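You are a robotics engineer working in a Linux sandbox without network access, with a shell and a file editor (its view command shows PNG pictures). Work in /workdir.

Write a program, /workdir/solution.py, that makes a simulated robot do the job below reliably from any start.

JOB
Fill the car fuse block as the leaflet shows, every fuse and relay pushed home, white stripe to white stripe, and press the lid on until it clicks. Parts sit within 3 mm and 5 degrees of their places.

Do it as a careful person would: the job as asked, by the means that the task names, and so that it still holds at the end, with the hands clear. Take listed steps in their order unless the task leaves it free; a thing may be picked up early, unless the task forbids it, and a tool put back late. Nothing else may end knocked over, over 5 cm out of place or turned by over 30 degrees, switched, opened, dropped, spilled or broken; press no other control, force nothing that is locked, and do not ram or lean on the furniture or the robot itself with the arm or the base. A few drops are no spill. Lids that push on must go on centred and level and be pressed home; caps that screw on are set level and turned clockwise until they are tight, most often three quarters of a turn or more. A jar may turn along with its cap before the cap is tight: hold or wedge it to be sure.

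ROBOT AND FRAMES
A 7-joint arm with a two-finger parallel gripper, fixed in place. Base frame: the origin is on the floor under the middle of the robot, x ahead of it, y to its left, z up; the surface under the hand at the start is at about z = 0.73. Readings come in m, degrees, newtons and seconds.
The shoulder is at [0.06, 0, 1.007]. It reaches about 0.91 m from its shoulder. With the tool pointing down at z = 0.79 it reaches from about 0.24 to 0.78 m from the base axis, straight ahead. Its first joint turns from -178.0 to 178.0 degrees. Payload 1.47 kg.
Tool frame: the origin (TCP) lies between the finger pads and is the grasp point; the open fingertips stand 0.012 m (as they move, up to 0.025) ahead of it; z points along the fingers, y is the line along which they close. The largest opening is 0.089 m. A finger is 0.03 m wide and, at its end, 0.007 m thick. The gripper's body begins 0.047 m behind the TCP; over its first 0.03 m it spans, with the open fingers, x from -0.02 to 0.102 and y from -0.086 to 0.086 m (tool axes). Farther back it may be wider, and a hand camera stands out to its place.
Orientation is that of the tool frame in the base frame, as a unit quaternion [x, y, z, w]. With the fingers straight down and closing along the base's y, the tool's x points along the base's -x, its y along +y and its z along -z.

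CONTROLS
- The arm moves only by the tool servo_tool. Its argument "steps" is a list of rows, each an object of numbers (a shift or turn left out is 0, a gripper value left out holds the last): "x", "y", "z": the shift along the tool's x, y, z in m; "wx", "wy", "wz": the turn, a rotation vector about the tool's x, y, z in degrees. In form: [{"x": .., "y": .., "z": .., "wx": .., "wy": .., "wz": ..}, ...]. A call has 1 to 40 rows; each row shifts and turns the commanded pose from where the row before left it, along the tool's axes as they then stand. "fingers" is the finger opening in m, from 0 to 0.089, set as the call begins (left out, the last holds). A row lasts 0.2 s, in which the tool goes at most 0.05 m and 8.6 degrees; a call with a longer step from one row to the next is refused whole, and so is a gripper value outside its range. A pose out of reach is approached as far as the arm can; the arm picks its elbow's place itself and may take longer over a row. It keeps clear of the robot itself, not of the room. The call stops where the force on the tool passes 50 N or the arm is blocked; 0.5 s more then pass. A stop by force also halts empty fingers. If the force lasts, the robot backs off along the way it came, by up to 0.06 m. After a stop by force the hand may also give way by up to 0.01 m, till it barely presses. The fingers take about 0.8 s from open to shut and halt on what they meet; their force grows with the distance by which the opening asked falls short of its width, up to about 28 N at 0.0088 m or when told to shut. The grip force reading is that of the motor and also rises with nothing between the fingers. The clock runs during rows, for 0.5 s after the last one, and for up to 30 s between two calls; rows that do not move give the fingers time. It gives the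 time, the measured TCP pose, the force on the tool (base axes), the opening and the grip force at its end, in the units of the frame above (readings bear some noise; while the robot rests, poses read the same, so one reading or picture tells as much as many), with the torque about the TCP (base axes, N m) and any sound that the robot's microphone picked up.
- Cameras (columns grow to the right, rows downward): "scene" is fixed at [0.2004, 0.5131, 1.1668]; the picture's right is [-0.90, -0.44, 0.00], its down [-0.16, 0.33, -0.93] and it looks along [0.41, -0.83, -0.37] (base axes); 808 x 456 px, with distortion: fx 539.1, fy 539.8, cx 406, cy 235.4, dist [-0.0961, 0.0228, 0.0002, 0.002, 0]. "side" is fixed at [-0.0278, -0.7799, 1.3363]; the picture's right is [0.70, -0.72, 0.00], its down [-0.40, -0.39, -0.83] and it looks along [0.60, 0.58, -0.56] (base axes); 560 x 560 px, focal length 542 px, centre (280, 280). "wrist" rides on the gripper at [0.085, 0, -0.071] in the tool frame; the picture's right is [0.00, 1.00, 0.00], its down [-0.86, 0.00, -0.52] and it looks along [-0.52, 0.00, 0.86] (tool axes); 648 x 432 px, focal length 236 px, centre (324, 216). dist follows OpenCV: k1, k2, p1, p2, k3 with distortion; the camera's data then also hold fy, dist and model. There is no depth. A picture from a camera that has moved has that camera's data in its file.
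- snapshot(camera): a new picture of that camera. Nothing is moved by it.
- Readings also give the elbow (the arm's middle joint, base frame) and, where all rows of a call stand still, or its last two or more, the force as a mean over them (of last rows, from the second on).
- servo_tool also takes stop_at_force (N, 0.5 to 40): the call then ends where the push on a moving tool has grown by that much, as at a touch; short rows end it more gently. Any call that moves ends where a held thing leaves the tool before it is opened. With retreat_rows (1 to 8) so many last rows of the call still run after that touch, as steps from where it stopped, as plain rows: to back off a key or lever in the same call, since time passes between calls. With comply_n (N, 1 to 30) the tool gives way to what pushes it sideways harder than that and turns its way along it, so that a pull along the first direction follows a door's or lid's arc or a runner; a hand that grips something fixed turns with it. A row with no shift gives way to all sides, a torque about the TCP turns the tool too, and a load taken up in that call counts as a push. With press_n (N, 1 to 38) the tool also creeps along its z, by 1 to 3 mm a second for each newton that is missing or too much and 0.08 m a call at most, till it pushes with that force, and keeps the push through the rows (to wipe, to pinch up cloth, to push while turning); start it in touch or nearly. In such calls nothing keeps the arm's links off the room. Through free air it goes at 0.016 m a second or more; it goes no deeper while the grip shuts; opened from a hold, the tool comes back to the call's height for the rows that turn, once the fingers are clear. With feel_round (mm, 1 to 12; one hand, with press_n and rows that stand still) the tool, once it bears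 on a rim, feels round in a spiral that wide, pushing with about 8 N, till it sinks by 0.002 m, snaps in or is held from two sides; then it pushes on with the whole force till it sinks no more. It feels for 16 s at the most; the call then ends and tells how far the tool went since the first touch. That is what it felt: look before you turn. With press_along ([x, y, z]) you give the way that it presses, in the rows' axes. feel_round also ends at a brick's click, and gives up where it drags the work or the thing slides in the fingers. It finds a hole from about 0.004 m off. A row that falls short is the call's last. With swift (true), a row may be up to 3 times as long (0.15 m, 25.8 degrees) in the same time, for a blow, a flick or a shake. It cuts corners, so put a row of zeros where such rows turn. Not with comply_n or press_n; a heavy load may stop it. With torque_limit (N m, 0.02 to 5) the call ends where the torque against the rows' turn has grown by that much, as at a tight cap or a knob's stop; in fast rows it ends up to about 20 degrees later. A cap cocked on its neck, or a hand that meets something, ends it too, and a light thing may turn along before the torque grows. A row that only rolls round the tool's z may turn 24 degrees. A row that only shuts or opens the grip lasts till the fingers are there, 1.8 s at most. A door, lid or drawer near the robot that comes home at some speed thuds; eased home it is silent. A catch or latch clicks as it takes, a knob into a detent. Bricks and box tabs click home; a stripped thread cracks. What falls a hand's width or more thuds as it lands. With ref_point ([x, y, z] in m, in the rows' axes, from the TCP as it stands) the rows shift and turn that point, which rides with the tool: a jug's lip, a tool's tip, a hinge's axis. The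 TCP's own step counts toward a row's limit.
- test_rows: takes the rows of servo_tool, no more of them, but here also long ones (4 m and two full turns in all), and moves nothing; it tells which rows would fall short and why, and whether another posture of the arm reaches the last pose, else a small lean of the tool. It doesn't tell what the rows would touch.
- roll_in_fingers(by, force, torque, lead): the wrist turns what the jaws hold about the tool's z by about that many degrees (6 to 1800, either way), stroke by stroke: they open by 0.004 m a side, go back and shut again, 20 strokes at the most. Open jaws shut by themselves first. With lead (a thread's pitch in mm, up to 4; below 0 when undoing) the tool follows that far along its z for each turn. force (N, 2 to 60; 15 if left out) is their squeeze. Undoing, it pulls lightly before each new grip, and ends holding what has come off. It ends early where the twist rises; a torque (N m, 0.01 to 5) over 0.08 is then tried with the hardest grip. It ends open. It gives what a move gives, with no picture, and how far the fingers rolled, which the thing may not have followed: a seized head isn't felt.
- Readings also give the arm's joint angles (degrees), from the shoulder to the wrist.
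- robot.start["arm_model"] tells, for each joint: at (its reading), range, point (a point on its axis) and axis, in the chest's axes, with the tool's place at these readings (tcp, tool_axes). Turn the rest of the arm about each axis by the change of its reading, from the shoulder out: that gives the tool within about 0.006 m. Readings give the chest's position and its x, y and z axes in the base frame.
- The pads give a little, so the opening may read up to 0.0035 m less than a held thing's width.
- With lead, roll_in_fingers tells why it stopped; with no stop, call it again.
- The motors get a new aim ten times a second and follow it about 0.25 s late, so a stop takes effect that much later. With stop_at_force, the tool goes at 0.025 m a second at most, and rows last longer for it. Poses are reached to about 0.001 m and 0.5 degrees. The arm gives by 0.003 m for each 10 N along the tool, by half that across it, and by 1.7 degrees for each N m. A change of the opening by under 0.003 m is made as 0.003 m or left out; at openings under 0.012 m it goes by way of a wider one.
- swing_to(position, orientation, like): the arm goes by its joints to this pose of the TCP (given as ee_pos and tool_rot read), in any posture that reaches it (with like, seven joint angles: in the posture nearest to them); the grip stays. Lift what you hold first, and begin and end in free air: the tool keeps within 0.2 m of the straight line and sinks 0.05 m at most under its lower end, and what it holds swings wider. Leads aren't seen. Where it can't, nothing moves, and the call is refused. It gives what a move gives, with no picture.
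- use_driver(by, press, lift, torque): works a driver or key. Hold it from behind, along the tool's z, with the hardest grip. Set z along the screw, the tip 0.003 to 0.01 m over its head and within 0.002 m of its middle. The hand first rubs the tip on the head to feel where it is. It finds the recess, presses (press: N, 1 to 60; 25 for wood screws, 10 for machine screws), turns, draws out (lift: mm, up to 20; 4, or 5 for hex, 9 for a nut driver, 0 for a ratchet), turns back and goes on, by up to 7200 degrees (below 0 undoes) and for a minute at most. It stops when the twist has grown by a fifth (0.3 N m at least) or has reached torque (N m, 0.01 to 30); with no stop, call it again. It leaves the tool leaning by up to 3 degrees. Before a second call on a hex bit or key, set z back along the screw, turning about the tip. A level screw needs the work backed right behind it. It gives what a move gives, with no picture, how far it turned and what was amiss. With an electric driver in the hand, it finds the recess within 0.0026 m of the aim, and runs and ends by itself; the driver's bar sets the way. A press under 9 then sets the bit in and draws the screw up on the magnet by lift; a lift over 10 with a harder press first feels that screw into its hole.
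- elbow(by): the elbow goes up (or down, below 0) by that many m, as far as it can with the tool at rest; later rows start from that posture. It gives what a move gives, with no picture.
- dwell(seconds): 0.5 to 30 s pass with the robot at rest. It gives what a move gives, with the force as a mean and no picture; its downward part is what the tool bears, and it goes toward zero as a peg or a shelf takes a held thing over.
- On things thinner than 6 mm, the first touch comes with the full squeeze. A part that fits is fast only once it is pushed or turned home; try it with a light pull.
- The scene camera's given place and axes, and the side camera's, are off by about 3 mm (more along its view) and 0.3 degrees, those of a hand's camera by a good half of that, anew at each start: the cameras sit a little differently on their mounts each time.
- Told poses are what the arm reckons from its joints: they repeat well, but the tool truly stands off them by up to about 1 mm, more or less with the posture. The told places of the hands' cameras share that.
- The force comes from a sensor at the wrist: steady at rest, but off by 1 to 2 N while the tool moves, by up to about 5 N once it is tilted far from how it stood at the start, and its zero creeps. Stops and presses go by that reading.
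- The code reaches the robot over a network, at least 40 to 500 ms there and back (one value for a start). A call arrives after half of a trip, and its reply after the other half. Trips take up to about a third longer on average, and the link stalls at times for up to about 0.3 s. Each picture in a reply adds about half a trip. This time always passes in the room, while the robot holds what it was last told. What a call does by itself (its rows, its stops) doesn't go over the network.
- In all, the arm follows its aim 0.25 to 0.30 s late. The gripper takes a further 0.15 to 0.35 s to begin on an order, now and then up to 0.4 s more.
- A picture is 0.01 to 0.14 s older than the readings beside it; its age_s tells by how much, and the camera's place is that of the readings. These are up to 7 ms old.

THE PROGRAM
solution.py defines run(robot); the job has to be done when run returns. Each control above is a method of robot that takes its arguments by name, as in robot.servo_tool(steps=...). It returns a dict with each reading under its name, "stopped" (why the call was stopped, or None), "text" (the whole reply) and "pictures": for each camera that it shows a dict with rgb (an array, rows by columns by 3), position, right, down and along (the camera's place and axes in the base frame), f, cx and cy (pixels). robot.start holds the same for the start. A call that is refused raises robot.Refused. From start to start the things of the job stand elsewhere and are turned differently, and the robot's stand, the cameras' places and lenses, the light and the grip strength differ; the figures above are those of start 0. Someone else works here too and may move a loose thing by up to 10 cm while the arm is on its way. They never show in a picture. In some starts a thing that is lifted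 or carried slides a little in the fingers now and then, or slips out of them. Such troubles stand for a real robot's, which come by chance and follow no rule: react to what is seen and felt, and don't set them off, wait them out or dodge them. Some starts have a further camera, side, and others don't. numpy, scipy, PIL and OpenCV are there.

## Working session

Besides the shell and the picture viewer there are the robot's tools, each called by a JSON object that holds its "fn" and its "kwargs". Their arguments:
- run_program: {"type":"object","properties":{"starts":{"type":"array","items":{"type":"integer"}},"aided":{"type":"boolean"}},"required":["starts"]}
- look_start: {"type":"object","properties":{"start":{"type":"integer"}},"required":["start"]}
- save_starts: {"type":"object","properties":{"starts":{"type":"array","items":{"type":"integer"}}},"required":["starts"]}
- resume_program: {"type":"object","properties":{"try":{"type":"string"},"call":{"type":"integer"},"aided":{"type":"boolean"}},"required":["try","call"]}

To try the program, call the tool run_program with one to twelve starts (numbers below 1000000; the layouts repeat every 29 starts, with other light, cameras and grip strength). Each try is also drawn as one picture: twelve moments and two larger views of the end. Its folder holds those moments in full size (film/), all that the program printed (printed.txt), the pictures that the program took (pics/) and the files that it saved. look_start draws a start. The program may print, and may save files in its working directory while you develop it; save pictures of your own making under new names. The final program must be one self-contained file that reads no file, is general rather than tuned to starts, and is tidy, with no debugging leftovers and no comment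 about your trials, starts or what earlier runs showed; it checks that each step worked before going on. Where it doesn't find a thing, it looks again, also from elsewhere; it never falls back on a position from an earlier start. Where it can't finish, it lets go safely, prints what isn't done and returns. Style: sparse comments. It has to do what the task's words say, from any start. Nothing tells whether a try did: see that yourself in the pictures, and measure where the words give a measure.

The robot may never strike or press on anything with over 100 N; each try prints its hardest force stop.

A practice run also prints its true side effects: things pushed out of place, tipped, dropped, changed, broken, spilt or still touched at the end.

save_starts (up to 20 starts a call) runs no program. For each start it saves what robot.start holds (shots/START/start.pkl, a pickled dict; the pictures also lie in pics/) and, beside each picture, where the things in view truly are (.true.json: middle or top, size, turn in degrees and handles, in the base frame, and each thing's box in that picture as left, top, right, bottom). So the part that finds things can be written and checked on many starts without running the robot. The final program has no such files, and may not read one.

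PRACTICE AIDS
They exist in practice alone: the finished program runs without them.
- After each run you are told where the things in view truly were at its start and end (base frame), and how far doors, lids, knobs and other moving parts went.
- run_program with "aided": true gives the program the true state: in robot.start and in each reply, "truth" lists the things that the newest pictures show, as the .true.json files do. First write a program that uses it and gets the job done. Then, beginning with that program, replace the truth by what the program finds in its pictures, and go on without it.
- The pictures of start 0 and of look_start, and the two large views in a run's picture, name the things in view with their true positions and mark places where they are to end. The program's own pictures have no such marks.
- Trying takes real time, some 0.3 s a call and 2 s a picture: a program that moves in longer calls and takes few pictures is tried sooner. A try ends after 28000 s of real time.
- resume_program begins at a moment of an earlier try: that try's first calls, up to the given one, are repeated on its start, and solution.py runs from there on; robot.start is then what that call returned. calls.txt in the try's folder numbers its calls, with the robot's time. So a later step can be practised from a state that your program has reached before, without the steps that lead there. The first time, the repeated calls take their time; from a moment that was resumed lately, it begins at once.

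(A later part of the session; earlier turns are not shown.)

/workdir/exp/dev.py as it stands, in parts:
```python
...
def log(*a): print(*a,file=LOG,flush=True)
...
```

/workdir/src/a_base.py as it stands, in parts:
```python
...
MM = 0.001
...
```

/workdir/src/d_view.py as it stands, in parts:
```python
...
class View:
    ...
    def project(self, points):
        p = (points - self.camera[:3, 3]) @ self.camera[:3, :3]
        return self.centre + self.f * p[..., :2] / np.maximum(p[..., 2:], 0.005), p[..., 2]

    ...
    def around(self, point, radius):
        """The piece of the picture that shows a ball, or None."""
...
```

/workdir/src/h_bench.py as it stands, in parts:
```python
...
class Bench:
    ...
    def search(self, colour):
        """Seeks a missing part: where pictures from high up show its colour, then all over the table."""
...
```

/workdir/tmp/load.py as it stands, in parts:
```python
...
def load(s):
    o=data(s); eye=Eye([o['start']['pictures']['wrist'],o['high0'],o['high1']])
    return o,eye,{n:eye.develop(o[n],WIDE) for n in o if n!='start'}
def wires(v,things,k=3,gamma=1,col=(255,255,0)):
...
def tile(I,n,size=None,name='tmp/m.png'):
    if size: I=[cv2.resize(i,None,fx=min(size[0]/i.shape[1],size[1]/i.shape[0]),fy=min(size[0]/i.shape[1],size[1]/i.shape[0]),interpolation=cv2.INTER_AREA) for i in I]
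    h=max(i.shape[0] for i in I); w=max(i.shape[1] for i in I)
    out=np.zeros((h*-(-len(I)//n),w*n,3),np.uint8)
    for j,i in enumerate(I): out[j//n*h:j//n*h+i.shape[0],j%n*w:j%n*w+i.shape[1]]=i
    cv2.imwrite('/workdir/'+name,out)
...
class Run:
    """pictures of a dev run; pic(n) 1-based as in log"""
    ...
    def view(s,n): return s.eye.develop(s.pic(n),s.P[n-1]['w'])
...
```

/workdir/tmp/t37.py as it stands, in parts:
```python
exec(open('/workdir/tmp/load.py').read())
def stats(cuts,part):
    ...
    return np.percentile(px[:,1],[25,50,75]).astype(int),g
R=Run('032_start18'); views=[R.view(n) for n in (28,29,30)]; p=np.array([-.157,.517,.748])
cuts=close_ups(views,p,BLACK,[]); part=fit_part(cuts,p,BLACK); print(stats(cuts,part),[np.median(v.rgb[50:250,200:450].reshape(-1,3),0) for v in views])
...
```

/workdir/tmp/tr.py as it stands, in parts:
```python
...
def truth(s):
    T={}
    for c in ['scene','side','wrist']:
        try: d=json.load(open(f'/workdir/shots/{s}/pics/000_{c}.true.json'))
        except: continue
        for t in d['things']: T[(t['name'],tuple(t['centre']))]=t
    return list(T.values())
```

```bash
cd /workdir && cat tmp/tr.py | head -20; cat > tmp/t38.py <<'E'
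exec(open('/workdir/tmp/load.py').read())
from tr import truth
for s in range(29):
    T=truth(s); T=T if isinstance(T,list) else list(T.values())
    b=[round(np.degrees(np.arctan2(t['centre'][1],t['centre'][0]-.06))) for t in T]
    print(s,min(b),max(b),end=' | ')
R=Run('032_start18')
I=[]
for n in (40,43,44,89):
    v=R.view(n); im=wires(v,[],1)
    for x in np.arange(-.3,.21,.1):
        for y in np.arange(-.1,.41,.1):
            uv,z=v.project(np.array([x,y,.73]))
            if z>0.02: cv2.putText(im,f'{x*10:.0f},{y*10:.0f}',tuple(uv.astype(int)),0,.4,(0,255,0)); cv2.circle(im,tuple(uv.astype(int)),2,(0,0,255),-1)
    I.append(im)
I+=[cv2.imread(f'/workdir/shots/{s}/pics/000_scene.png') for s in (0,18)]
tile(I,2,(648,432))
E
python3 tmp/t38.py; ls shots/18 shots/18/pics
```

```text
import json,numpy as np
def truth(s):
    T={}
    for c in ['scene','side','wrist']:
        try: d=json.load(open(f'/workdir/shots/{s}/pics/000_{c}.true.json'))
        except: continue
        for t in d['things']: T[(t['name'],tuple(t['centre']))]=t
    return list(T.values())
0 -52 10 | 1 -39 19 | 2 4 53 | 3 6 63 | 4 6 58 | 5 2 53 | 6 10 65 | 7 1 55 | 8 -44 14 | 9 -43 15 | 10 -45 13 | 11 -44 19 | 12 -44 15 | 13 -43 13 | 14 -43 3 | 15 15 61 | 16 10 57 | 17 -49 12 | 18 46 97 | 19 48 96 | 20 -38 15 | 21 58 103 | 22 -47 14 | 23 46 94 | 24 9 63 | 25 -37 18 | 26 48 93 | 27 9 61 | 28 -37 20 | shots/18:
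pics
start.pkl

shots/18/pics:
000_scene.json
000_scene.png
000_scene.true.json
000_side.json
000_side.png
000_side.true.json
000_wrist.json
000_wrist.png
000_wrist.true.json
```

View /workdir/tmp/m.png

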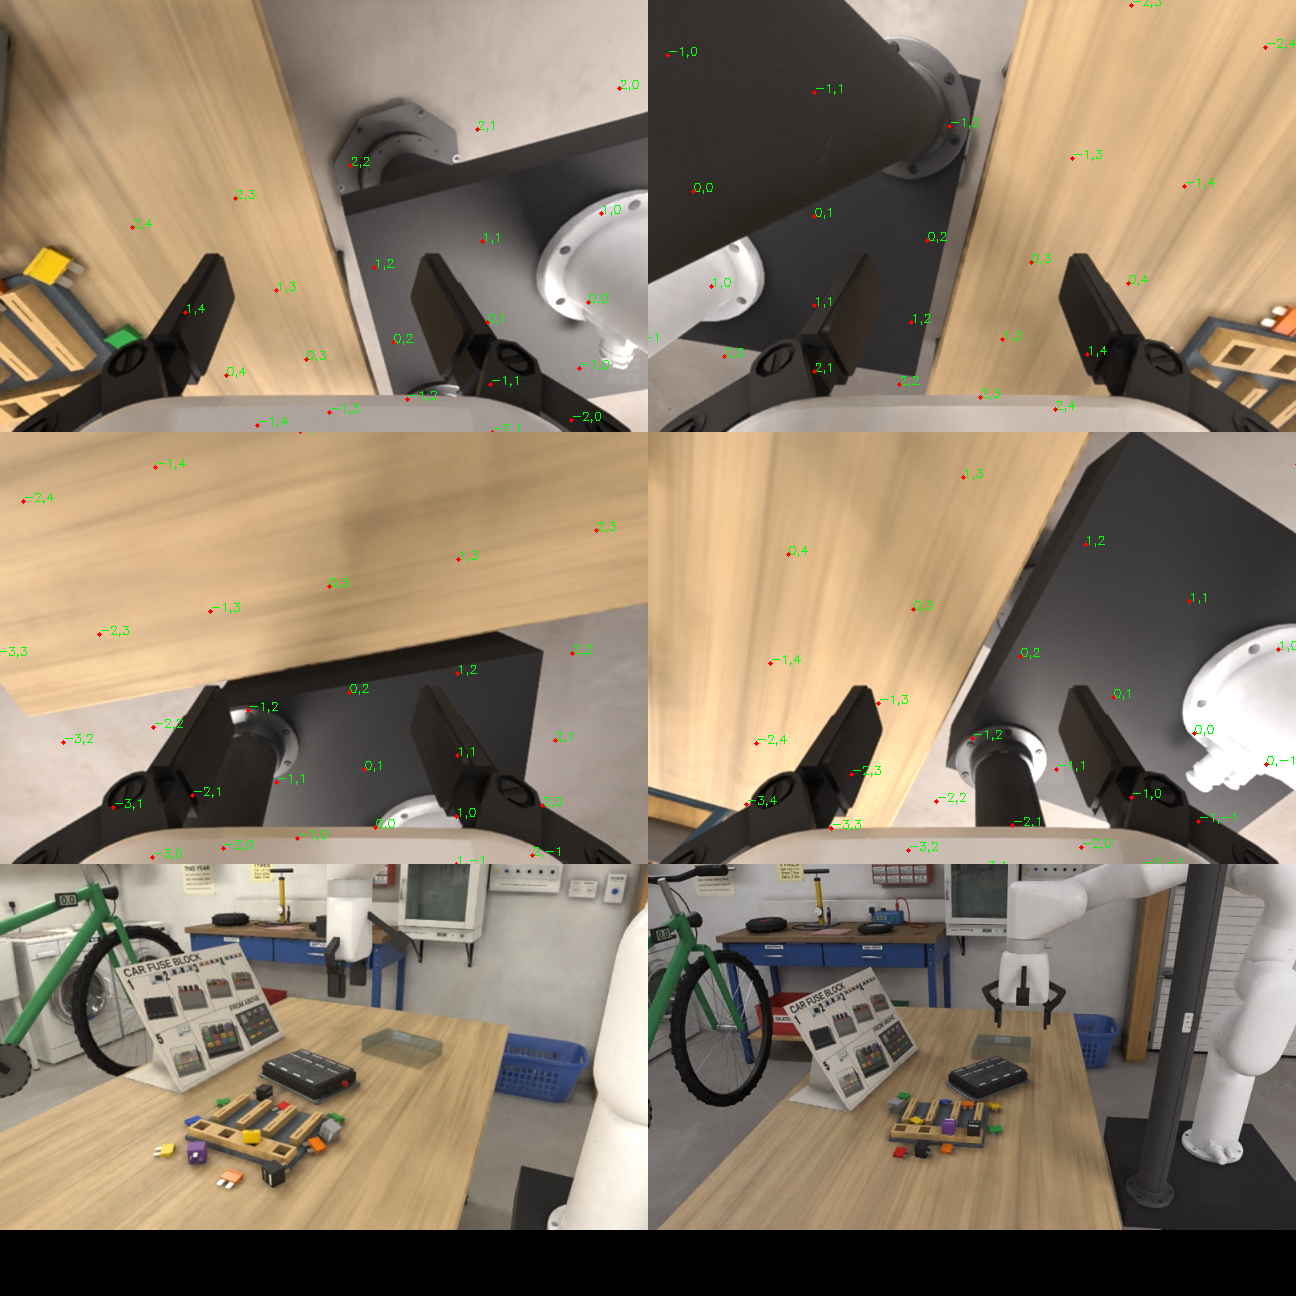

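```bash
cd /workdir; tmp/S 032 50; tmp/G 032_start12 "MOVE|SNAG|REPLACE" 125
```

```text
032_start12: moves  25 drag 9 rest 13 seat 8 slot 7 stand  feel 7 swings 4 recounts 33 locates 2
84:the stripe is on another side;90:the stripe is on another side;119:things have moved;347: 515.9 bear<push_home [ 578.8 -218.6 815.8] F ;403:the fingers did not close on the part;419:the fingers did not close on the part;438:the fingers did not close on the part;455:the fingers did not close on the part;594:the part does not go in;952:things have moved;980:things have moved;1040:things have moved;1083:things have moved;1128:things have moved;1160:things have moved;1189:things have moved;1218:things have moved;
032_start13: moves  2 drag 2 rest 14 seat 8 slot 4 stand  feel 5 swings 6 recounts 3 locates 3
191: 331.3 bear<push_home [ 544.4 -204.6 820.5] F ;450:the fingers met something on the way down;
032_start14: moves  3 drag 11 rest 14 seat 8 slot 4 stand  feel 8 swings 4 recounts 10 locates 3
126: 192.5 bear<push_home [ 639.8 -261. 819.7] F [;187:the stripe is on another side;212:the stripe is on another side;676:the fingers did not close on the part;694:the part slipped out;717:the fingers did not close on the part;817:the part slipped out;
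032_start15: moves  3 drag 9 rest 16 seat 8 slot 4 stand  feel 8 swings 7 recounts 12 locates 3
301:the part was wedged;406:the fingers did not close on the part;453:things have moved;467:things have moved;639: 967.7 bear<push_home [539.2 180.6 816.1] F [-;650:the fingers did not close on the part;854:the fingers did not close on the part;
032_start16: moves  8 rest 14 seat 8 slot 5 stand  feel 6 swings 4 recounts 6 locates 5
152:the part slipped out;406: 608.7 bear<push_home [582.3 250.8 815.9] F [-;781:things have moved;
032_start17: moves  1 drag 5 rest 13 seat 8 slot 4 stand  feel 5 swings 3 recounts 1 locates 4

032_start18: moves  1 rest 3 seat 2 stand  feel 1 swings 50 recounts 102 locates 2
191: REFUSED swing_to <genexpr><swing it found no ;192: REFUSED swing_to <genexpr><swing it found no ;193: REFUSED swing_to <genexpr><swing it found no ;194: REFUSED swing_to <genexpr><swing it found no ;195:a pose is out of reach;220: REFUSED swing_to swing<travel it found no way;221: REFUSED swing_to swing<travel it found no way;222: REFUSED swing_to swing<travel it found no way;223: REFUSED swing_to swing<travel it found no way;224:a pose is out of reach;337:no part that is due can be found and taken;373: REFUSED swing_to swing<travel it found no way;374: REFUSED swing_to swing<travel it found no way;375: REFUSED swing_to swing<travel it found no way;376: REFUSED swing_to swing<travel it found no way;377:a pose is out of reach;388: REFUSED swing_to swing<travel it found no way;460:no part that is due can be found and taken;503: REFUSED swing_to swing<travel it found no way;504: REFUSED swing_to swing<travel it found no way;505: REFUSED swing_to swing<travel it found no way;506: REFUSED swing_to swing<travel it found no way;507:a pose is out of reach;579:no part that is due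 can be found and taken;616: REFUSED swing_to swing<travel it found no way;617: REFUSED swing_to swing<travel it found no way;618: REFUSED swing_to swing<travel it found no way;619: REFUSED swing_to swing<travel it found no way;620:a pose is out of reach;700:no part that is due can be found and taken;736: REFUSED swing_to swing<travel it found no way;737: REFUSED swing_to swing<travel it found no way;738: REFUSED swing_to swing<travel it found no way;739: REFUSED swing_to swing<travel it found no way;740:a pose is out of reach;835:no part that is due can be found and taken;873: REFUSED swing_to swing<travel it found no way;874: REFUSED swing_to swing<travel it found no way;875: REFUSED swing_to swing<travel it found no way;876: REFUSED swing_to swing<travel it found no way;877:a pose is out of reach;952:no part that is due can be found and taken;989: REFUSED swing_to swing<travel it found no way;990: REFUSED swing_to swing<travel it found no way;991: REFUSED swing_to swing<travel it found no way;992: REFUSED swing_to swing<travel it found no way;993:a pose is out of reach;1073:no part that is due can be found and taken;1109: REFUSED swing_to swing<travel it found no wa;1110: REFUSED swing_to swing<travel it found no wa;1111: REFUSED swing_to swing<travel it found no wa;1112: REFUSED swing_to swing<travel it found no wa;1113:a pose is out of reach;
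032_start5: moves  6 drag 10 rest 13 seat 11 slot 4 stand  feel 8 swings 7 recounts 50 locates 2
354:the part slipped out;651:things have moved;1179:the fingers did not close on the part;1309:the part slipped out;
30:MOVE stand 1.51 <black [663.8 -55.4 752.8] t90 y64> lean 50,-40 w28 g0.34 -> [571.7 227.9 741.8]
45:MOVE seat 0.10 <black [571.7 227.9 748.3] t0 y-66> lean 0,0 w28 g0.06 -> [561.1 -181.1 770. ]
80:MOVE stand 1.35 <purple [589.8 127.3 743.8] t90 y-174> lean -30,60 w28 g0.17 -> [571.7 227.9 741.8]
84:SNAG the stripe is on another side
86:MOVE stand 1.35 <purple [590.4 128.2 743.8] t90 y92> lean -30,60 w28 g0.17 -> [571.7 227.9 741.8]
90:SNAG the stripe is on another side
92:MOVE stand 1.35 <purple [590.7 128.4 743.8] t90 y-88> lean -30,60 w28 g0.17 -> [571.7 227.9 741.8]
113:MOVE seat 0.11 <purple [571.7 227.9 748.3] t0 y-66> lean 0,0 w28 g0.06 -> [599.2 -163.5 770. ]
119:SNAG things have moved
135:MOVE stand 1.29 <grey [633.6 129.5 743.8] t90 y-137> lean -30,60 w28 g0.10 -> [558.6 276.5 741.8]
149:MOVE seat 0.11 <grey [558.6 276.5 748.3] t0 y-1> lean 0,0 w28 g0.06 -> [484.8 -216.2 770. ]
184:MOVE stand 1.23 <purple [514.8 172.9 743.8] t90 y88> lean -30,60 w28 g0.08 -> [575.6 218.9 741.8]
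198:MOVE seat 0.11 <purple [575.6 218.9 748.3] t0 y113> lean 0,0 w28 g0.06 -> [599.2 -163.5 770. ]
235:MOVE rest 2.71 <black [725.1 84.1 745.8] t98 y177> lean -12,-20 w28 g0.07 -> [603.9 208.9 743.8]
253:MOVE stand 1.22 <black [597.8 206.5 743.8] t90 y153> lean 50,-40 w28 g0.09 -> [592.2 204.4 741.8]
267:MOVE seat 0.11 <black [592.2 204.4 748.3] t0 y-39> lean 0,0 w28 g0.06 -> [522.9 -198.7 770. ]
292:MOVE slot 1.85 <yellow [500.4 114.3 733.6] t87 y165> lean -37,50 w29 g0.51 -> [690.9 2.4 753.8]
312:MOVE seat 0.11 <yellow [690.9 2.4 758.3] t0 y90> lean 0,0 w9 g0.06 -> [578.2 -218.3 770. ]
350:MOVE slot 2.02 <green [614.7 27. 749.2] t55 y89> lean 5,60 w29 g0.62 -> [634.9 2.1 753.8]
370:MOVE seat 0.11 <green [634.9 2.1 758.3] t0 y90> lean 0,0 w9 g0.06 -> [502. -253.5 770. ]
396:MOVE rest 3.35 <orange [577.2 95.4 739.3] t91 y99> lean -19,0 w34 g0.57 -> [612.5 179.6 734.3]
403:SNAG the fingers did not close on the part
412:MOVE rest 3.39 <red [483.3 36. 737.8] t88 y14> lean 20,0 w34 g0.57 -> [585.5 223.2 734.3]
419:SNAG the fingers did not close on the part
428:MOVE rest 3.31 <red [482.4 40.9 738.5] t90 y13> lean -19,0 w34 g0.50 -> [585.5 223.2 734.3]
438:SNAG the fingers did not close on the part
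447:MOVE rest 3.73 <orange [568.3 96.4 738.8] t92 y103> lean 18,0 w34 g0.96 -> [590.3 182.7 734.3]
455:SNAG the fingers did not close on the part
464:MOVE drag 3.87 <red [482.2 46.6 733.6] t87 y14> lean 0,0 w0 g0.00 -> [451.2 50.8 733.4]
479:MOVE slot 1.84 <red [451. 52. 733.6] t88 y-1> lean 58,-30 w29 g0.37 -> [578.9 1.8 753.8]
502:MOVE seat 0.11 <red [578.9 1.8 758.3] t0 y-90> lean 0,0 w9 g0.06 -> [542.5 -232.5 770. ]
530:MOVE rest 4.15 <orange [558.3 97.7 733.5] t89 y90> lean 1,6 w34 g0.91 -> [590.3 182.7 734.3]
546:MOVE slot 1.70 <orange [586.1 181.3 734.3] t90 y-71> lean 60,-30 w29 g0.37 -> [578.9 1.8 753.8]
570:MOVE seat 0.11 <orange [578.9 1.8 758.3] t0 y-90> lean 0,0 w9 g0.06 -> [619.4 -197.8 770. ]
594:SNAG the part does not go in
619:MOVE slot 1.77 <orange [596.7 180.6 733.6] t88 y-118> lean 58,-30 w29 g0.44 -> [578.9 1.8 753.8]
640:MOVE seat 0.12 <orange [578.9 1.8 758.3] t0 y-90> lean 0,0 w9 g0.06 -> [616.7 -201.1 770. ]
666:MOVE rest 3.18 <green [547.4 -76.6 742.6] t88 y-9> lean -2,0 w29 g0.61 -> [590.3 182.7 734.3]
682:MOVE slot 1.71 <green [586.1 181.3 734.3] t90 y-71> lean 60,-30 w29 g0.37 -> [578.9 1.8 753.8]
707:MOVE seat 0.11 <green [578.9 1.8 758.3] t0 y-90> lean 0,0 w9 g0.06 -> [632.7 -227.8 770. ]
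735:MOVE rest 3.32 <blue [717.2 -101.7 733.6] t87 y-56> lean 3,0 w29 g0.61 -> [612.5 179.6 734.3]
750:MOVE slot 1.70 <blue [608.2 178.2 734.3] t90 y-72> lean 60,-30 w29 g0.37 -> [574.4 5. 753.8]
773:MOVE seat 0.11 <blue [574.4 5. 758.3] t0 y-90> lean 0,0 w9 g0.06 -> [594.6 -245.3 770. ]
799:MOVE drag 4.34 <orange [546. 17.5 742.6] t87 y-160> lean 0,0 w0 g0.00 -> [543.6 -1.2 742.4]
814:MOVE rest 3.45 <orange [544.3 -8. 742.6] t87 y179> lean 3,0 w34 g0.50 -> [590.3 182.7 734.3]
830:MOVE slot 1.71 <orange [586.1 181.3 734.3] t90 y-71> lean 60,-30 w29 g0.37 -> [574.4 5. 753.8]
859:MOVE seat 0.11 <orange [574.4 5. 758.3] t0 y-90> lean 0,0 w9 g0.06 -> [556.4 -262.8 770. ]
885:MOVE drag 4.42 <yellow [662.1 14.4 742.6] t87 y-15> lean 0,0 w0 g0.00 -> [659.4 4.2 742.4]
901:MOVE drag 4.83 <yellow [660.9 26.1 742.6] t87 y-7> lean 0,0 w0 g0.00 -> [653.7 1.5 742.4]
916:MOVE drag 4.97 <yellow [660.7 27.1 742.6] t87 y-2> lean 0,0 w0 g0.00 -> [660.8 -18.5 742.4]
931:MOVE drag 4.57 <yellow [660.6 25.1 742.6] t87 y-2> lean 0,0 w0 g0.00 -> [660.8 -80.5 742.4]
947:MOVE drag 4.77 <yellow [660.7 25.3 742.6] t87 y-2> lean 0,0 w0 g0.00 -> [661.1 -80.3 742.4]
952:SNAG things have moved
961:MOVE drag 4.73 <yellow [660.7 19.6 742.6] t87 y-2> lean 0,0 w0 g0.00 -> [661. -85.9 742.4]
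976:MOVE drag 4.70 <yellow [660. 19.3 742.6] t87 y-3> lean 0,0 w0 g0.00 -> [660.4 -86.3 742.4]
980:SNAG things have moved
989:MOVE drag 4.82 <yellow [661. 26.3 742.6] t87 y-1> lean 0,0 w0 g0.00 -> [661.2 -79.2 742.4]
1005:MOVE drag 5.13 <yellow [661.1 26.9 742.6] t87 y-1> lean 0,0 w0 g0.00 -> [661.4 -78.7 742.4]
1020:MOVE drag 5.12 <yellow [660.5 27.9 742.6] t87 y-1> lean 0,0 w0 g0.00 -> [660.7 -77.7 742.4]
1035:MOVE drag 5.36 <yellow [661. 27.4 742.6] t87 y-1> lean 0,0 w0 g0.00 -> [661.2 -78.1 742.4]
1040:SNAG things have moved
1049:MOVE drag 4.65 <yellow [660.7 -6.6 745. ] t77 y2> lean 0,0 w0 g0.00 -> [656.7 -16.7 744. ]
1064:MOVE drag 5.20 <yellow [653.3 15. 742.6] t87 y6> lean 0,0 w0 g0.00 -> [653. -90.6 742.4]
1079:MOVE drag 5.42 <yellow [653.6 14.6 742.6] t87 y6> lean 0,0 w0 g0.00 -> [653.3 -91. 742.4]
1083:SNAG things have moved
1092:MOVE drag 5.31 <yellow [653.7 24.5 742.6] t87 y4> lean 0,0 w0 g0.00 -> [653.5 -81. 742.4]
1108:MOVE drag 5.51 <yellow [654. 25.2 742.6] t87 y4> lean 0,0 w0 g0.00 -> [653.8 -80.4 742.4]
1123:MOVE drag 5.59 <yellow [654.2 27.4 742.6] t87 y2> lean 0,0 w0 g0.00 -> [654.1 -78.1 742.4]
1128:SNAG things have moved
1137:MOVE drag 5.49 <yellow [658. 17.7 742.6] t87 y-2> lean 0,0 w0 g0.00 -> [658.2 -87.9 742.4]
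1155:MOVE drag 5.70 <yellow [658.3 17.5 742.6] t87 y-1> lean 0,0 w0 g0.00 -> [658.5 -88.1 742.4]
1160:SNAG things have moved
1169:MOVE drag 5.65 <yellow [658.3 11. 742.6] t87 y-2> lean 0,0 w0 g0.00 -> [658.6 -94.6 742.4]
1185:MOVE drag 5.77 <yellow [658. 10.3 742.6] t87 y-2> lean 0,0 w0 g0.00 -> [658.3 -95.3 742.4]
1189:SNAG things have moved
1198:MOVE drag 5.75 <yellow [658.7 19.1 742.6] t87 y-2> lean 0,0 w0 g0.00 -> [659. -86.4 742.4]
1214:MOVE drag 5.93 <yellow [659.3 19.2 742.6] t87 y-2> lean 0,0 w0 g0.00 -> [659.6 -86.4 742.4]
1218:SNAG things have moved
```

```bash
cd /workdir && sed -i 's/SNAG\\|REFUSED\\|passed/SNAG\\|passed/' tmp/S; tmp/L 032_start12 885 976 170 | grep -v "travel<face\|look_round" | head -60; tmp/L 032_start12 396 404 150
```

```text
MOVE drag 4.42 <yellow [662.1 14.4 742.6] t87 y-15> lean 0,0 w0 g0.00 -> [659.4 4.2 742.4]
 1418.9 travel<approach {f: 0.0889} [659.9 6.2 849. ] F [ 0.6 -0.1 0.2] w 88.8 [-9 32 12 92 -8 55 96]
 pic 136 look<approach
 1424.1 lower<drag {sf: 3, f: 0.0} [658.4 7.3 771.8] F [ 0.8 -0.3 0.7] w 0.0 stopped in row 14 
 short 0.1
 1424.9 drag<perform [658.6 7.2 771.7] F [ 1. -0.1 2.1] w 0.0 
 1426.3 drag<perform {sf: 4} [657.4 1.2 771.9] F [ 0.7 -0.5 1.1] w 0.0 stopped in row 4 
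 1428.1 withdraw<drag [657.7 1.6 850. ] F [ 0.5 -0.3 0.1] w 0.0 
 tracked <board [599.7 0.7 741.8] t0 y-90> [ 0.3 -2.7 0. ][0. 0. 0.2]
RECOUNT [657.7 -5.7 742.8] old [<yellow [658.1 15.6 742.6] t87 y-16>] new [<yellow [660.9 26.1 742.6] t87 y-7>] missing []
MOVE drag 4.83 <yellow [660.9 26.1 742.6] t87 y-7> lean 0,0 w0 g0.00 -> [653.7 1.5 742.4]
 1445.1 travel<approach {f: 0.0889} [660. 17.5 838. ] F [ 0.7 -0. 0.3] w 88.8 [-31 41 42 92 -30 59 -62]
 pic 140 look<approach
 1449.8 lower<drag {sf: 3, f: 0.0} [659.6 17. 772.2] F [ 0.5 -0.3 1.3] w 0.0 stopped in row 14 
 short 0.5
 1450.6 drag<perform [659.7 17.4 772.2] F [ 0.7 -1.4 2.5] w 0.0 
 1451.9 drag<perform {sf: 4} [658.2 13.6 772.1] F [ 0.5 -0.4 1.3] w 0.0 stopped in row 3 
 1453.7 withdraw<drag [658.7 13.1 849.1] F [ 1. -0.3 0.2] w 0.0 
RECOUNT [653.3 -9.7 742.8] old [<yellow [660.4 25.7 742.6] t87 y-8>] new [<yellow [660.7 27.1 742.6] t87 y-2>] missing []
MOVE drag 4.97 <yellow [660.7 27.1 742.6] t87 y-2> lean 0,0 w0 g0.00 -> [660.8 -18.5 742.4]
 1472.9 travel<approach {f: 0.0889} [657.2 20.9 836.8] F [ 0.7 -0.1 0.3] w 88.8 [-18 35 25 93 -17 55 14]
 pic 144 look<approach
 1477.5 lower<drag {sf: 3, f: 0.0} [657.4 21.3 770.5] F [ 0.5 -0.2 0.9] w 0.0 stopped in row 14 
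 short -1.0
 1478.3 drag<perform [657. 21.2 770.4] F [1.8 0. 2.1] w 0.0 
 1479.5 drag<perform {sf: 4} [656.7 19.2 770.6] F [-0.2 -0.8 3.3] w 0.0 stopped in row 3 
 1481.3 withdraw<drag [656.3 19.3 849.3] F [ 0.7 -0.3 0.2] w 0.0 
RECOUNT [660.3 -28.9 742.8] old [<yellow [660.5 27.4 742.6] t87 y-2>] new [<yellow [660.6 25.1 742.6] t87 y-2>] missing []
MOVE drag 4.57 <yellow [660.6 25.1 742.6] t87 y-2> lean 0,0 w0 g0.00 -> [660.8 -80.5 742.4]
 1504.2 travel<approach {f: 0.0889} [657.3 18.5 837.3] F [ 0.8 -0.3 0.5] w 88.8 [ -41 49 58 91 -44 65 -150]
 pic 148 look<approach
 1509.0 lower<drag {sf: 3, f: 0.0} [656.9 19.9 770.8] F [ 0.5 -0.3 1. ] w 0.0 stopped in row 14 
 short -0.7
 1509.8 drag<perform [657.1 19.9 770.7] F [ 0.4 -0.2 2.5] w 0.0 
 1511.2 drag<perform {sf: 4} [656.6 12.5 770.8] F [ 0.7 -0.6 1. ] w 0.0 stopped in row 4 
 1513.0 withdraw<drag [656.7 13.8 848.9] F [ 0.5 -0.1 0.1] w 0.0 
 tracked <block [ 559.1 -223.1 750. ] t0 y25> [-2. -2.2 -0. ][0. 0. 0.6]
RECOUNT [660.6 -91. 742.8] old [] new [] missing []
MOVE drag 4.77 <yellow [660.7 25.3 742.6] t87 y-2> lean 0,0 w0 g0.00 -> [661.1 -80.3 742.4]
 test 22 (row 13: joint 7 at its end ; short by 0.005 m and 6.0 degrees; another posture 
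 1536.6 travel<approach {f: 0.0889} [656.8 20.2 836.5] F [ 0.7 -0.3 0.3] w 88.8 [-30 40 41 93 -29 58 -67]
 pic 152 look<approach
 unsighted <yellow [660.7 25.3 742.6] t87 y-2> pic 152
SNAG things have moved
 1538.3 withdraw<recover [656.9 19.8 856.7] F [ 0.8 -0.2 0.1] w 88.8 
RECOUNT [660.5 19. 742.8] old [<yellow [660.7 25.3 742.6] t87 y-2>] new [<yellow [660.7 19.6 742.6] t87 y-2>] missing []
MOVE drag 4.73 <yellow [660.7 19.6 742.6] t87 y-2> lean 0,0 w0 g0.00 -> [661. -85.9 742.4]
 1562.0 travel<approach {f: 0.0889} [657.1 14.4 836.7] F [ 0.8 -0.2 0.3] w 88.8 [-28 39 38 93 -27 58 -69]
 pic 156 look<approach
 1566.6 lower<drag {sf: 3, f: 0.0} [656.1 13.9 771.8] F [ 0.7 -0.4 1.2] w 0.0 stopped in row 13 
 short 0.2
 1567.4 drag<perform [656.4 13.7 771.7] F [ 1. -0.6 2.5] w 0.0 
 1569.1 drag<perform {sf: 4} [655.4 4.2 771.9] F [0.1 0.7 5.5] w 0.0 stopped in row 5 
 1571.1 withdraw<drag [656.7 4.7 849. ] F [ 0.9 -0.4 0.3] w 0.0 
RECOUNT [659.7 -97.1 742.8] old [] new [] missing []
MOVE drag 4.70 <yellow [660. 19.3 742.6] t87 y-3> lean 0,0 w0 g0.00 -> [660.4 -86.3 742.4]
MOVE rest 3.35 <orange [577.2 95.4 739.3] t91 y99> lean -19,0 w34 g0.57 -> [612.5 179.6 734.3]
 589.2 travel<approach {f: 0.0889} [576.4 105.6 854.9] F [0. 0.2 0.1] w 88.4 [ 28 21 -11 109 -17 54 -70]
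 pic 62 look<approach
 594.5 lower<take {sf: 3, f: 0.0403} [575.5 106.9 761.4] F [0.1 0.2 0.1] w 40.0 
 short 0.0
 595.9 fingers<take {f: 0.0} [575.9 106. 761.6] F [0.1 0.1 0.3] w 21.6 
 597.1 fingers<take {f: 0.0403} [575.7 106.1 761.4] F [0. 0.1 0.7] w 40.8 
SNAG the fingers did not close on the part
 598.9 withdraw<recover [574.8 105.1 854.3] F [ 0. -0.1 -0.1] w 40.4 
```

```bash
cd /workdir && cat > tmp/crops.py <<'E'
# crops.py run x,y,z(mm) radius(mm) pics...
exec(open('/workdir/tmp/load.py').read())
R=Run(sys.argv[1]); p=np.array(eval(sys.argv[2]))*MM; r=float(sys.argv[3])*MM; I=[]
for n in map(int,sys.argv[4:]):
    c=R.view(n).around(p,r)
    if c: im=wires(c,[],3,.7); cv2.putText(im,str(n),(5,25),0,.8,(0,0,255),2); I.append(im)
    print(n,[(t['name'].split()[0],t['centre'],t['yaw'],t['tilt']) for t in R.P[n-1]['truth'] or [] if np.linalg.norm(np.array(t['centre'])[:2]-p[:2])<r*.8])
tile(I,4,(320,280))
E
python3 tmp/crops.py 032_start12 660,15,743 45 136 137 138 139 144 148 152 156
```

```text
136 [('yellow', [0.66, 0.016, 0.743], -16.0, 87)]
137 [('yellow', [0.661, 0.027, 0.743], -7.0, 87)]
138 [('yellow', [0.661, 0.027, 0.743], -7.0, 87)]
139 [('yellow', [0.661, 0.027, 0.743], -7.0, 87)]
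144 [('yellow', [0.661, 0.028, 0.743], -2.0, 87)]
148 [('yellow', [0.661, 0.026, 0.743], -2.0, 87)]
152 [('yellow', [0.661, 0.02, 0.743], -3.0, 87)]
156 [('yellow', [0.661, 0.02, 0.743], -3.0, 87)]
```

View /workdir/tmp/m.png

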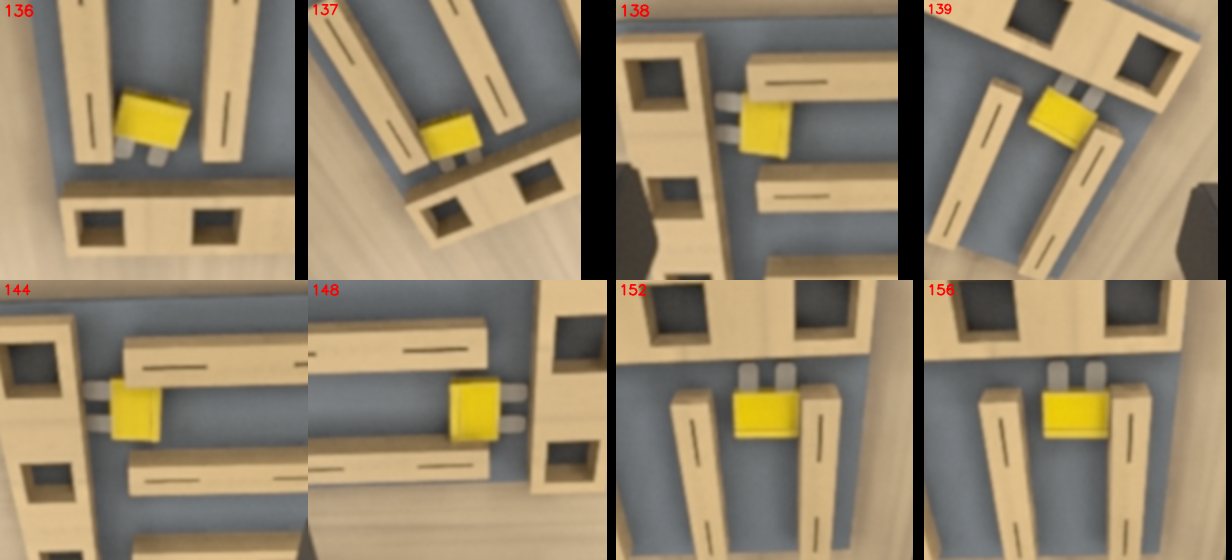

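```bash
cd /workdir && cat > tmp/drags.py <<'E'
import glob,re,sys,numpy as np
num=lambda s:np.array(re.findall(r'-?[\d.]+',s),float)
for f in sorted(glob.glob('/workdir/runs/*/log.txt')):
    r=f.split('/')[-2]
    if r<sys.argv[1]: continue
    L=open(f).read().split('\n'); out=[]
    for i,l in enumerate(L):
        if l.startswith('MOVE drag'):
            a,b=[num(x) for x in re.findall(r'\[(.*?)\]',l)]; t,y=map(int,re.search(r't(\d+) y(-?\d+)',l).groups())
            D=[m for m in L[i+1:i+14] if 'drag<perform' in m]
            if len(D)<2: continue
            p,q=[num(re.search(r'\[(.*?)\]',m).group(1)) for m in D[:2]]
            capdir=np.array([np.sin(np.radians(y)),-np.cos(np.radians(y))]); o=a[:2]-4.5*capdir
            d=b[:2]-o; ang=np.degrees(np.arccos(d@capdir/np.linalg.norm(d)))
            out.append(f"z{a[2]-730:.0f} t{t} a{ang:.0f} {np.linalg.norm((q-p)[:2]):.0f}/{np.linalg.norm(d):.0f}{'S' if 'stopped' in D[1] else ''}")
    if out: print(r,' | '.join(out[:9]))
E
python3 tmp/drags.py 018; tmp/G 032_start5 "MOVE|SNAG|REPLACE" 110 | tail -32
```

```text
022_start1 z9 t88 a4 51/50 | z12 t103 a131 17/15S | z4 t87 a170 9/25S | z4 t87 a152 4/25S | z4 t87 a16 60/60
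022_start9 z13 t87 a73 26/30S | z13 t87 a176 5/15S
029_start11 z3 t87 a94 15/15 | z3 t87 a42 3/15S | z3 t87 a116 13/15 | z3 t87 a46 14/15S | z3 t87 a17 29/30
029_start2 z4 t87 a87 19/15 | z13 t87 a4 0/15S | z13 t87 a6 29/30 | z13 t87 a20 7/50S | z13 t87 a7 12/50S
029_start5 z4 t87 a49 30/30 | z4 t87 a145 16/15 | z13 t87 a177 49/50 | z13 t87 a177 2/21S | z13 t87 a0 4/30S | z13 t87 a0 13/30S | z13 t87 a1 29/30
029_start7 z13 t87 a0 15/15 | z13 t87 a4 15/15 | z4 t87 a91 14/15 | z9 t87 a143 16/15 | z4 t87 a156 15/25S | z4 t87 a172 14/15
029_start8 z4 t87 a9 14/15 | z4 t87 a72 12/15 | z13 t87 a7 32/50S
032_start12 z4 t87 a104 33/30 | z13 t87 a145 15/15 | z13 t87 a0 6/15S | z13 t87 a8 4/30S | z13 t87 a2 2/50S | z13 t87 a2 7/110S | z13 t87 a2 10/110S | z13 t87 a1 2/110S | z13 t87 a1 2/110S
032_start13 z4 t87 a50 14/15 | z13 t87 a97 16/15
032_start14 z13 t87 a24 17/15 | z13 t87 a176 10/15S | z13 t87 a136 3/15S
032_start15 z13 t87 a20 42/50S | z13 t87 a24 8/50S | z13 t87 a19 4/50S
032_start17 z13 t87 a87 15/15
032_start5 z4 t87 a101 1/15S | z4 t87 a117 15/15 | z4 t87 a49 30/30 | z13 t87 a3 3/30S | z13 t87 a1 8/30S | z13 t87 a1 29/30
452:MOVE slot 1.71 <green [329.6 486.7 734.4] t90 y-29> lean 60,-30 w29 g0.44 -> [474.3 333.8 754. ]
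523:MOVE seat 0.14 <green [474.3 333.8 758.4] t0 y-45> lean 0,0 w9 g0.06 -> [706.2 257. 770. ]
600:MOVE drag 3.65 <yellow [490.5 493. 733.7] t87 y124> lean 0,0 w0 g0.00 -> [476.1 501.1 733.5]
647:MOVE slot 2.43 <yellow [572.4 324. 779.8] t117 y-46> lean 71,-50 w9 g0.75 -> [474.3 333.8 754. ]
651:SNAG things have moved
689:MOVE drag 3.69 <yellow [486.1 490.9 733.7] t87 y123> lean 0,0 w0 g0.00 -> [469.4 495.9 733.5]
750:MOVE rest 3.00 <yellow [469.2 495.5 733.7] t87 y124> lean -3,0 w29 g0.15 -> [327.9 504.1 734.4]
815:MOVE slot 1.72 <yellow [326.6 500.5 733.7] t87 y-27> lean 57,-30 w29 g0.44 -> [474.3 333.8 754. ]
891:MOVE slot 1.76 <yellow [451.4 312.4 737.7] t101 y-46> lean 61,-40 w29 g0.45 -> [474.3 333.8 754. ]
923:MOVE seat 0.11 <yellow [474.3 333.8 758.4] t0 y135> lean 0,0 w9 g0.06 -> [666.1 183.2 770. ]
949:MOVE drag 3.87 <orange [662. 376. 733.7] t87 y-34> lean 0,0 w0 g0.00 -> [672.4 350.8 733.5]
964:MOVE rest 2.85 <orange [673.5 350.4 733.7] t87 y-36> lean -3,0 w29 g0.13 -> [640.6 10.2 734.4]
979:MOVE slot 1.68 <orange [636.2 10.2 734.4] t90 y-89> lean 60,-30 w29 g0.44 -> [474.3 333.8 754. ]
1002:MOVE seat 0.11 <orange [474.3 333.8 758.4] t0 y-45> lean 0,0 w9 g0.06 -> [646.1 146.3 770. ]
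1028:MOVE slot 1.91 <blue [433.9 492.1 733.7] t87 y-1> lean 47,-40 w29 g0.45 -> [474.3 333.8 754. ]
1048:MOVE seat 0.11 <blue [474.3 333.8 758.4] t0 y135> lean 0,0 w9 g0.06 -> [637. 199. 770.]
1080:MOVE rest 3.83 <yellow [608.2 286.3 747.1] t180 y178> lean -30,60 w29 g0.54 -> [630. -0.8 734.4]
1094:MOVE rest 2.69 <yellow [629.9 3.7 734.4] t90 y-179> lean 0,0 w29 g0.13 -> [640.6 10.2 734.4]
1109:MOVE slot 1.68 <yellow [636.2 10.2 734.4] t90 y-89> lean 60,-30 w29 g0.44 -> [474.3 333.8 754. ]
1132:MOVE seat 0.11 <yellow [474.3 333.8 758.4] t0 y-45> lean 0,0 w9 g0.06 -> [677.1 272.8 770. ]
1171:MOVE rest 4.03 <orange [530.2 390.9 742.7] t87 y-148> lean 3,0 w34 g1.08 -> [376.2 487.2 734.4]
1179:SNAG the fingers did not close on the part
1188:MOVE rest 3.51 <orange [537.4 384.7 742.7] t87 y-132> lean 3,0 w34 g0.57 -> [376.2 487.2 734.4]
1204:MOVE slot 1.71 <orange [373.8 483.5 734.4] t90 y-33> lean 60,-30 w29 g0.37 -> [474.3 333.8 754. ]
1227:MOVE seat 0.11 <orange [474.3 333.8 758.4] t0 y-45> lean 0,0 w9 g0.06 -> [657.1 235.9 770. ]
1254:MOVE drag 4.38 <green [557.9 448.6 742.7] t87 y48> lean 0,0 w0 g0.00 -> [575.9 430.4 742.5]
1269:MOVE drag 4.38 <green [557.9 448.7 742.7] t87 y46> lean 0,0 w0 g0.00 -> [576. 430.7 742.5]
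1284:MOVE drag 4.59 <green [560.1 448.9 742.7] t87 y44> lean 0,0 w0 g0.00 -> [578.3 430.9 742.5]
1299:MOVE rest 3.46 <green [579.5 428.5 742.7] t87 y45> lean 3,0 w34 g0.50 -> [376.2 487.2 734.4]
1309:SNAG the part slipped out
1319:MOVE slot 1.91 <green [426. 476.9 733.7] t87 y-5> lean 47,-40 w29 g0.45 -> [474.3 333.8 754. ]
1339:MOVE seat 0.11 <green [474.3 333.8 758.4] t0 y135> lean 0,0 w9 g0.06 -> [617. 162.1 770. ]
```

```bash
cd /workdir && tmp/G 032_start5 "SURVEY" 900; tmp/G 032_start5 "MOVE|SNAG|RECOUNT" 210 | awk -F: '$1>270 && $1<460' | cut -c1-210; echo; tmp/G 032_start5 "RECOUNT.*yellow .*missing" 230 | awk -F: '$1>460' | head -8; tmp/L 032_start5 335 356 170
```

```text
29:SURVEY 0.7299840412059887 [<lid [888.9 31.3 758. ] t0 y-100>, <board [536.5 392.3 742. ] t0 y-45>, <block [679.7 199.7 750. ] t0 y-119>, <blue [436.7 492. 733.7] t87 y-5>, <orange [530.3 392.9 742.7] t87 y-148>, <orange [662. 376. 733.7] t87 y-34>, <yellow [490.4 493.3 733.7] t87 y124>, <yellow [593.7 412.8 742.7] t87 y130>, <red [482.8 264.3 733.7] t87 y123>, <green [506. 349.4 742.7] t87 y-135>, <green [557.7 449.3 742.7] t87 y48>, <purple [443.9 310.3 744. ] t90 y117>, <black [382.1 403.5 744. ] t90 y-165>, <black [546.1 306.3 753. ] t90 y-59>, <grey [529.6 527.7 744. ] t90 y42>] []
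308:MOVE rest 3.36 <yellow [593.7 412.8 742.7] t87 y130> lean -3,0 w29 g0.15 -> [331.8 490.6 734.4]
325:MOVE slot 1.68 <yellow [329.6 486.7 734.4] t90 y-29> lean 60,-30 w29 g0.44 -> [474.3 335.7 754. ]
345:MOVE seat 0.11 <yellow [474.3 333.8 758.4] t0 y-45> lean 0,0 w9 g0.06 -> [666.1 183.2 770. ]
354:SNAG the part slipped out
363:RECOUNT [589.1 261.6 824.6] old [] new [] missing ['yellow']
378:RECOUNT [608. 285.2 735. ] old [] new [] missing ['yellow']
385:RECOUNT [493. 495.2 735. ] old [<blue [436.7 492. 733.7] t87 y-5>, <yellow [490.4 493.3 733.7] t87 y124>] new [<blue [436.8 491.9 733.7] t87 y-5>, <yellow [490.7 493.2 733.7] t87 y124>] missing ['yellow']
392:RECOUNT [536.3 390.7 734. ] old [<orange [530.1 391.3 742.7] t87 y-148>, <green [505.9 347.7 742.7] t87 y-135>, <green [557.2 447.7 742.7] t87 y48>] new [<orange [530.1 391. 742.7] t87 y32>, <green [505.9 3
399:RECOUNT [545.4 186.5 730. ] old [] new [<yellow [608.3 286.4 747.1] t180 y-178>] missing []
400:MOVE rest 3.47 <green [505.9 347.3 742.7] t87 y-135> lean 3,0 w34 g0.57 -> [331.8 490.6 734.4]
422:RECOUNT [608.3 286.4 740.8] old [<yellow [608.3 286.4 747.1] t180 y-178>] new [] missing ['yellow']
437:RECOUNT [608. 285.2 735. ] old [] new [] missing ['yellow']
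444:RECOUNT [493. 495.2 735. ] old [<blue [436.8 491.9 733.7] t87 y-5>, <yellow [490.7 493.2 733.7] t87 y124>] new [<blue [436.7 491.7 733.7] t87 y-5>, <yellow [490.3 493.1 733.7] t87 y124>] missing ['yellow']
451:RECOUNT [536.3 390.7 734. ] old [<orange [530.1 391. 742.7] t87 y32>, <green [556.9 447.7 742.7] t87 y48>] new [<orange [530.1 390.9 742.7] t87 y-149>, <yellow [608.2 286.4 747.1] t180 y177>, <green [556.9 
452:MOVE slot 1.71 <green [329.6 486.7 734.4] t90 y-29> lean 60,-30 w29 g0.44 -> [474.3 333.8 754. ]

482:RECOUNT [608.2 286.4 740.8] old [<yellow [608.2 286.4 747.1] t180 y177>] new [] missing ['yellow']
508:RECOUNT [493. 495.2 735. ] old [<blue [436.7 491.7 733.7] t87 y-5>, <yellow [490.3 493.1 733.7] t87 y124>] new [<blue [436.8 491.8 733.7] t87 y-5>, <yellow [490.6 493.2 733.7] t87 y124>] missing ['yellow']
522:RECOUNT [545.4 186.5 730. ] old [] new [<yellow [608.5 286.7 747.1] t180 y2>] missing []
570:RECOUNT [608.5 286.7 740.8] old [<yellow [608.5 286.7 747.1] t180 y2>] new [] missing ['yellow']
592:RECOUNT [493. 495.2 735. ] old [<blue [436.8 491.8 733.7] t87 y-5>, <yellow [490.6 493.2 733.7] t87 y124>] new [<blue [436.8 491.7 733.7] t87 y-5>, <yellow [490.5 493. 733.7] t87 y124>] missing ['yellow']
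599:RECOUNT [536.3 390.7 734. ] old [<orange [530.2 391. 742.7] t87 y-148>, <green [557. 447.8 742.7] t87 y48>] new [<orange [530.3 390.9 742.7] t87 y-148>, <yellow [608.2 286.5 747.1] t180 y-2>, <green [557.1 447.6 742.7] t87 y48
614:RECOUNT [483.4 509. 734. ] old [<blue [436.8 491.7 733.7] t87 y-5>, <yellow [490.2 493.3 733.7] t87 y124>] new [<blue [437. 492. 733.7] t87 y-5>, <yellow [486.4 491. 733.7] t87 y124>] missing []
621:RECOUNT [608.2 286.5 740.8] old [<yellow [608.2 286.5 747.1] t180 y-2>] new [] missing ['yellow']
 held <yellow [474.1 336.3 792. ] t0 y-45> [('yellow', [0.474, 0.336, 0.792], 135.0, 3, [0.775, 0.81])]
 652.3 lower<enter {sf: 3} [490. 350.3 800.4] F [ 0.2 -0.3 -0.7] w 29.2 
 short 0.0
 pic 46 look<enter
 held <yellow [473.7 334. 778.5] t0 y-45> [('yellow', [0.473, 0.334, 0.779], 135.0, 3, [0.761, 0.796])]
 653.9 enter<perform [491.4 350.9 800.3] F [ 0.4 -0.2 -0.6] w 29.2 
 656.8 lower<enter {sf: 3} [491.1 350.4 780.4] F [ 0.3 -0.2 -0.3] w 29.2 stopped in row 9 
 short -0.5
 658.1 fingers<release {f: 0.0352} [491.1 350.4 780.4] F [ 0.3 -0.4 -0.7] w 35.2 
 660.3 withdraw<release [491.5 350.9 853.8] F [ 0.5 -0.6 -0.3] w 35.2 
MOVE seat 0.11 <yellow [474.3 333.8 758.4] t0 y-45> lean 0,0 w9 g0.06 -> [666.1 183.2 770. ]
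 665.3 travel<approach {f: 0.0889} [474.5 334.4 849.1] F [ 0.4 -0.4 -0.6] w 88.8 [ 40 19 -1 111 0 48 83]
 pic 47 look<approach
 670.1 lower<take {sf: 3, f: 0.0149} [474.4 334.4 785.7] F [ 0.6 -0.6 -0.7] w 14.8 
 short 0.0
 671.6 fingers<take {f: 0.0} [474.4 334.4 785.6] F [ 0.5 -0.5 -0.7] w 8.4 
 673.5 comes_free<take [474.2 334.2 789.1] F [ 0.4 -0.5 -0.5] w 8.4 
 675.4 take<perform [474.2 334.5 819.6] F [ 0.1 -0.4 -0.7] w 8.4 
 678.4 travel<carry [589.1 261.5 845.1] F [ 0.1 -0.3 -0.5] w 0.0 stopped in row 9: the held thing left the tool; the commande [20 30 6 96 -3 53 12]
SNAG the part slipped out
 680.1 withdraw<recover [589. 261.2 865.3] F [ 0.5 -0.5 -0.5] w 0.0 
 681.8 withdraw<recover [589.2 261.3 885.2] F [ 0.1 -0.4 -0.8] w 0.0 
```

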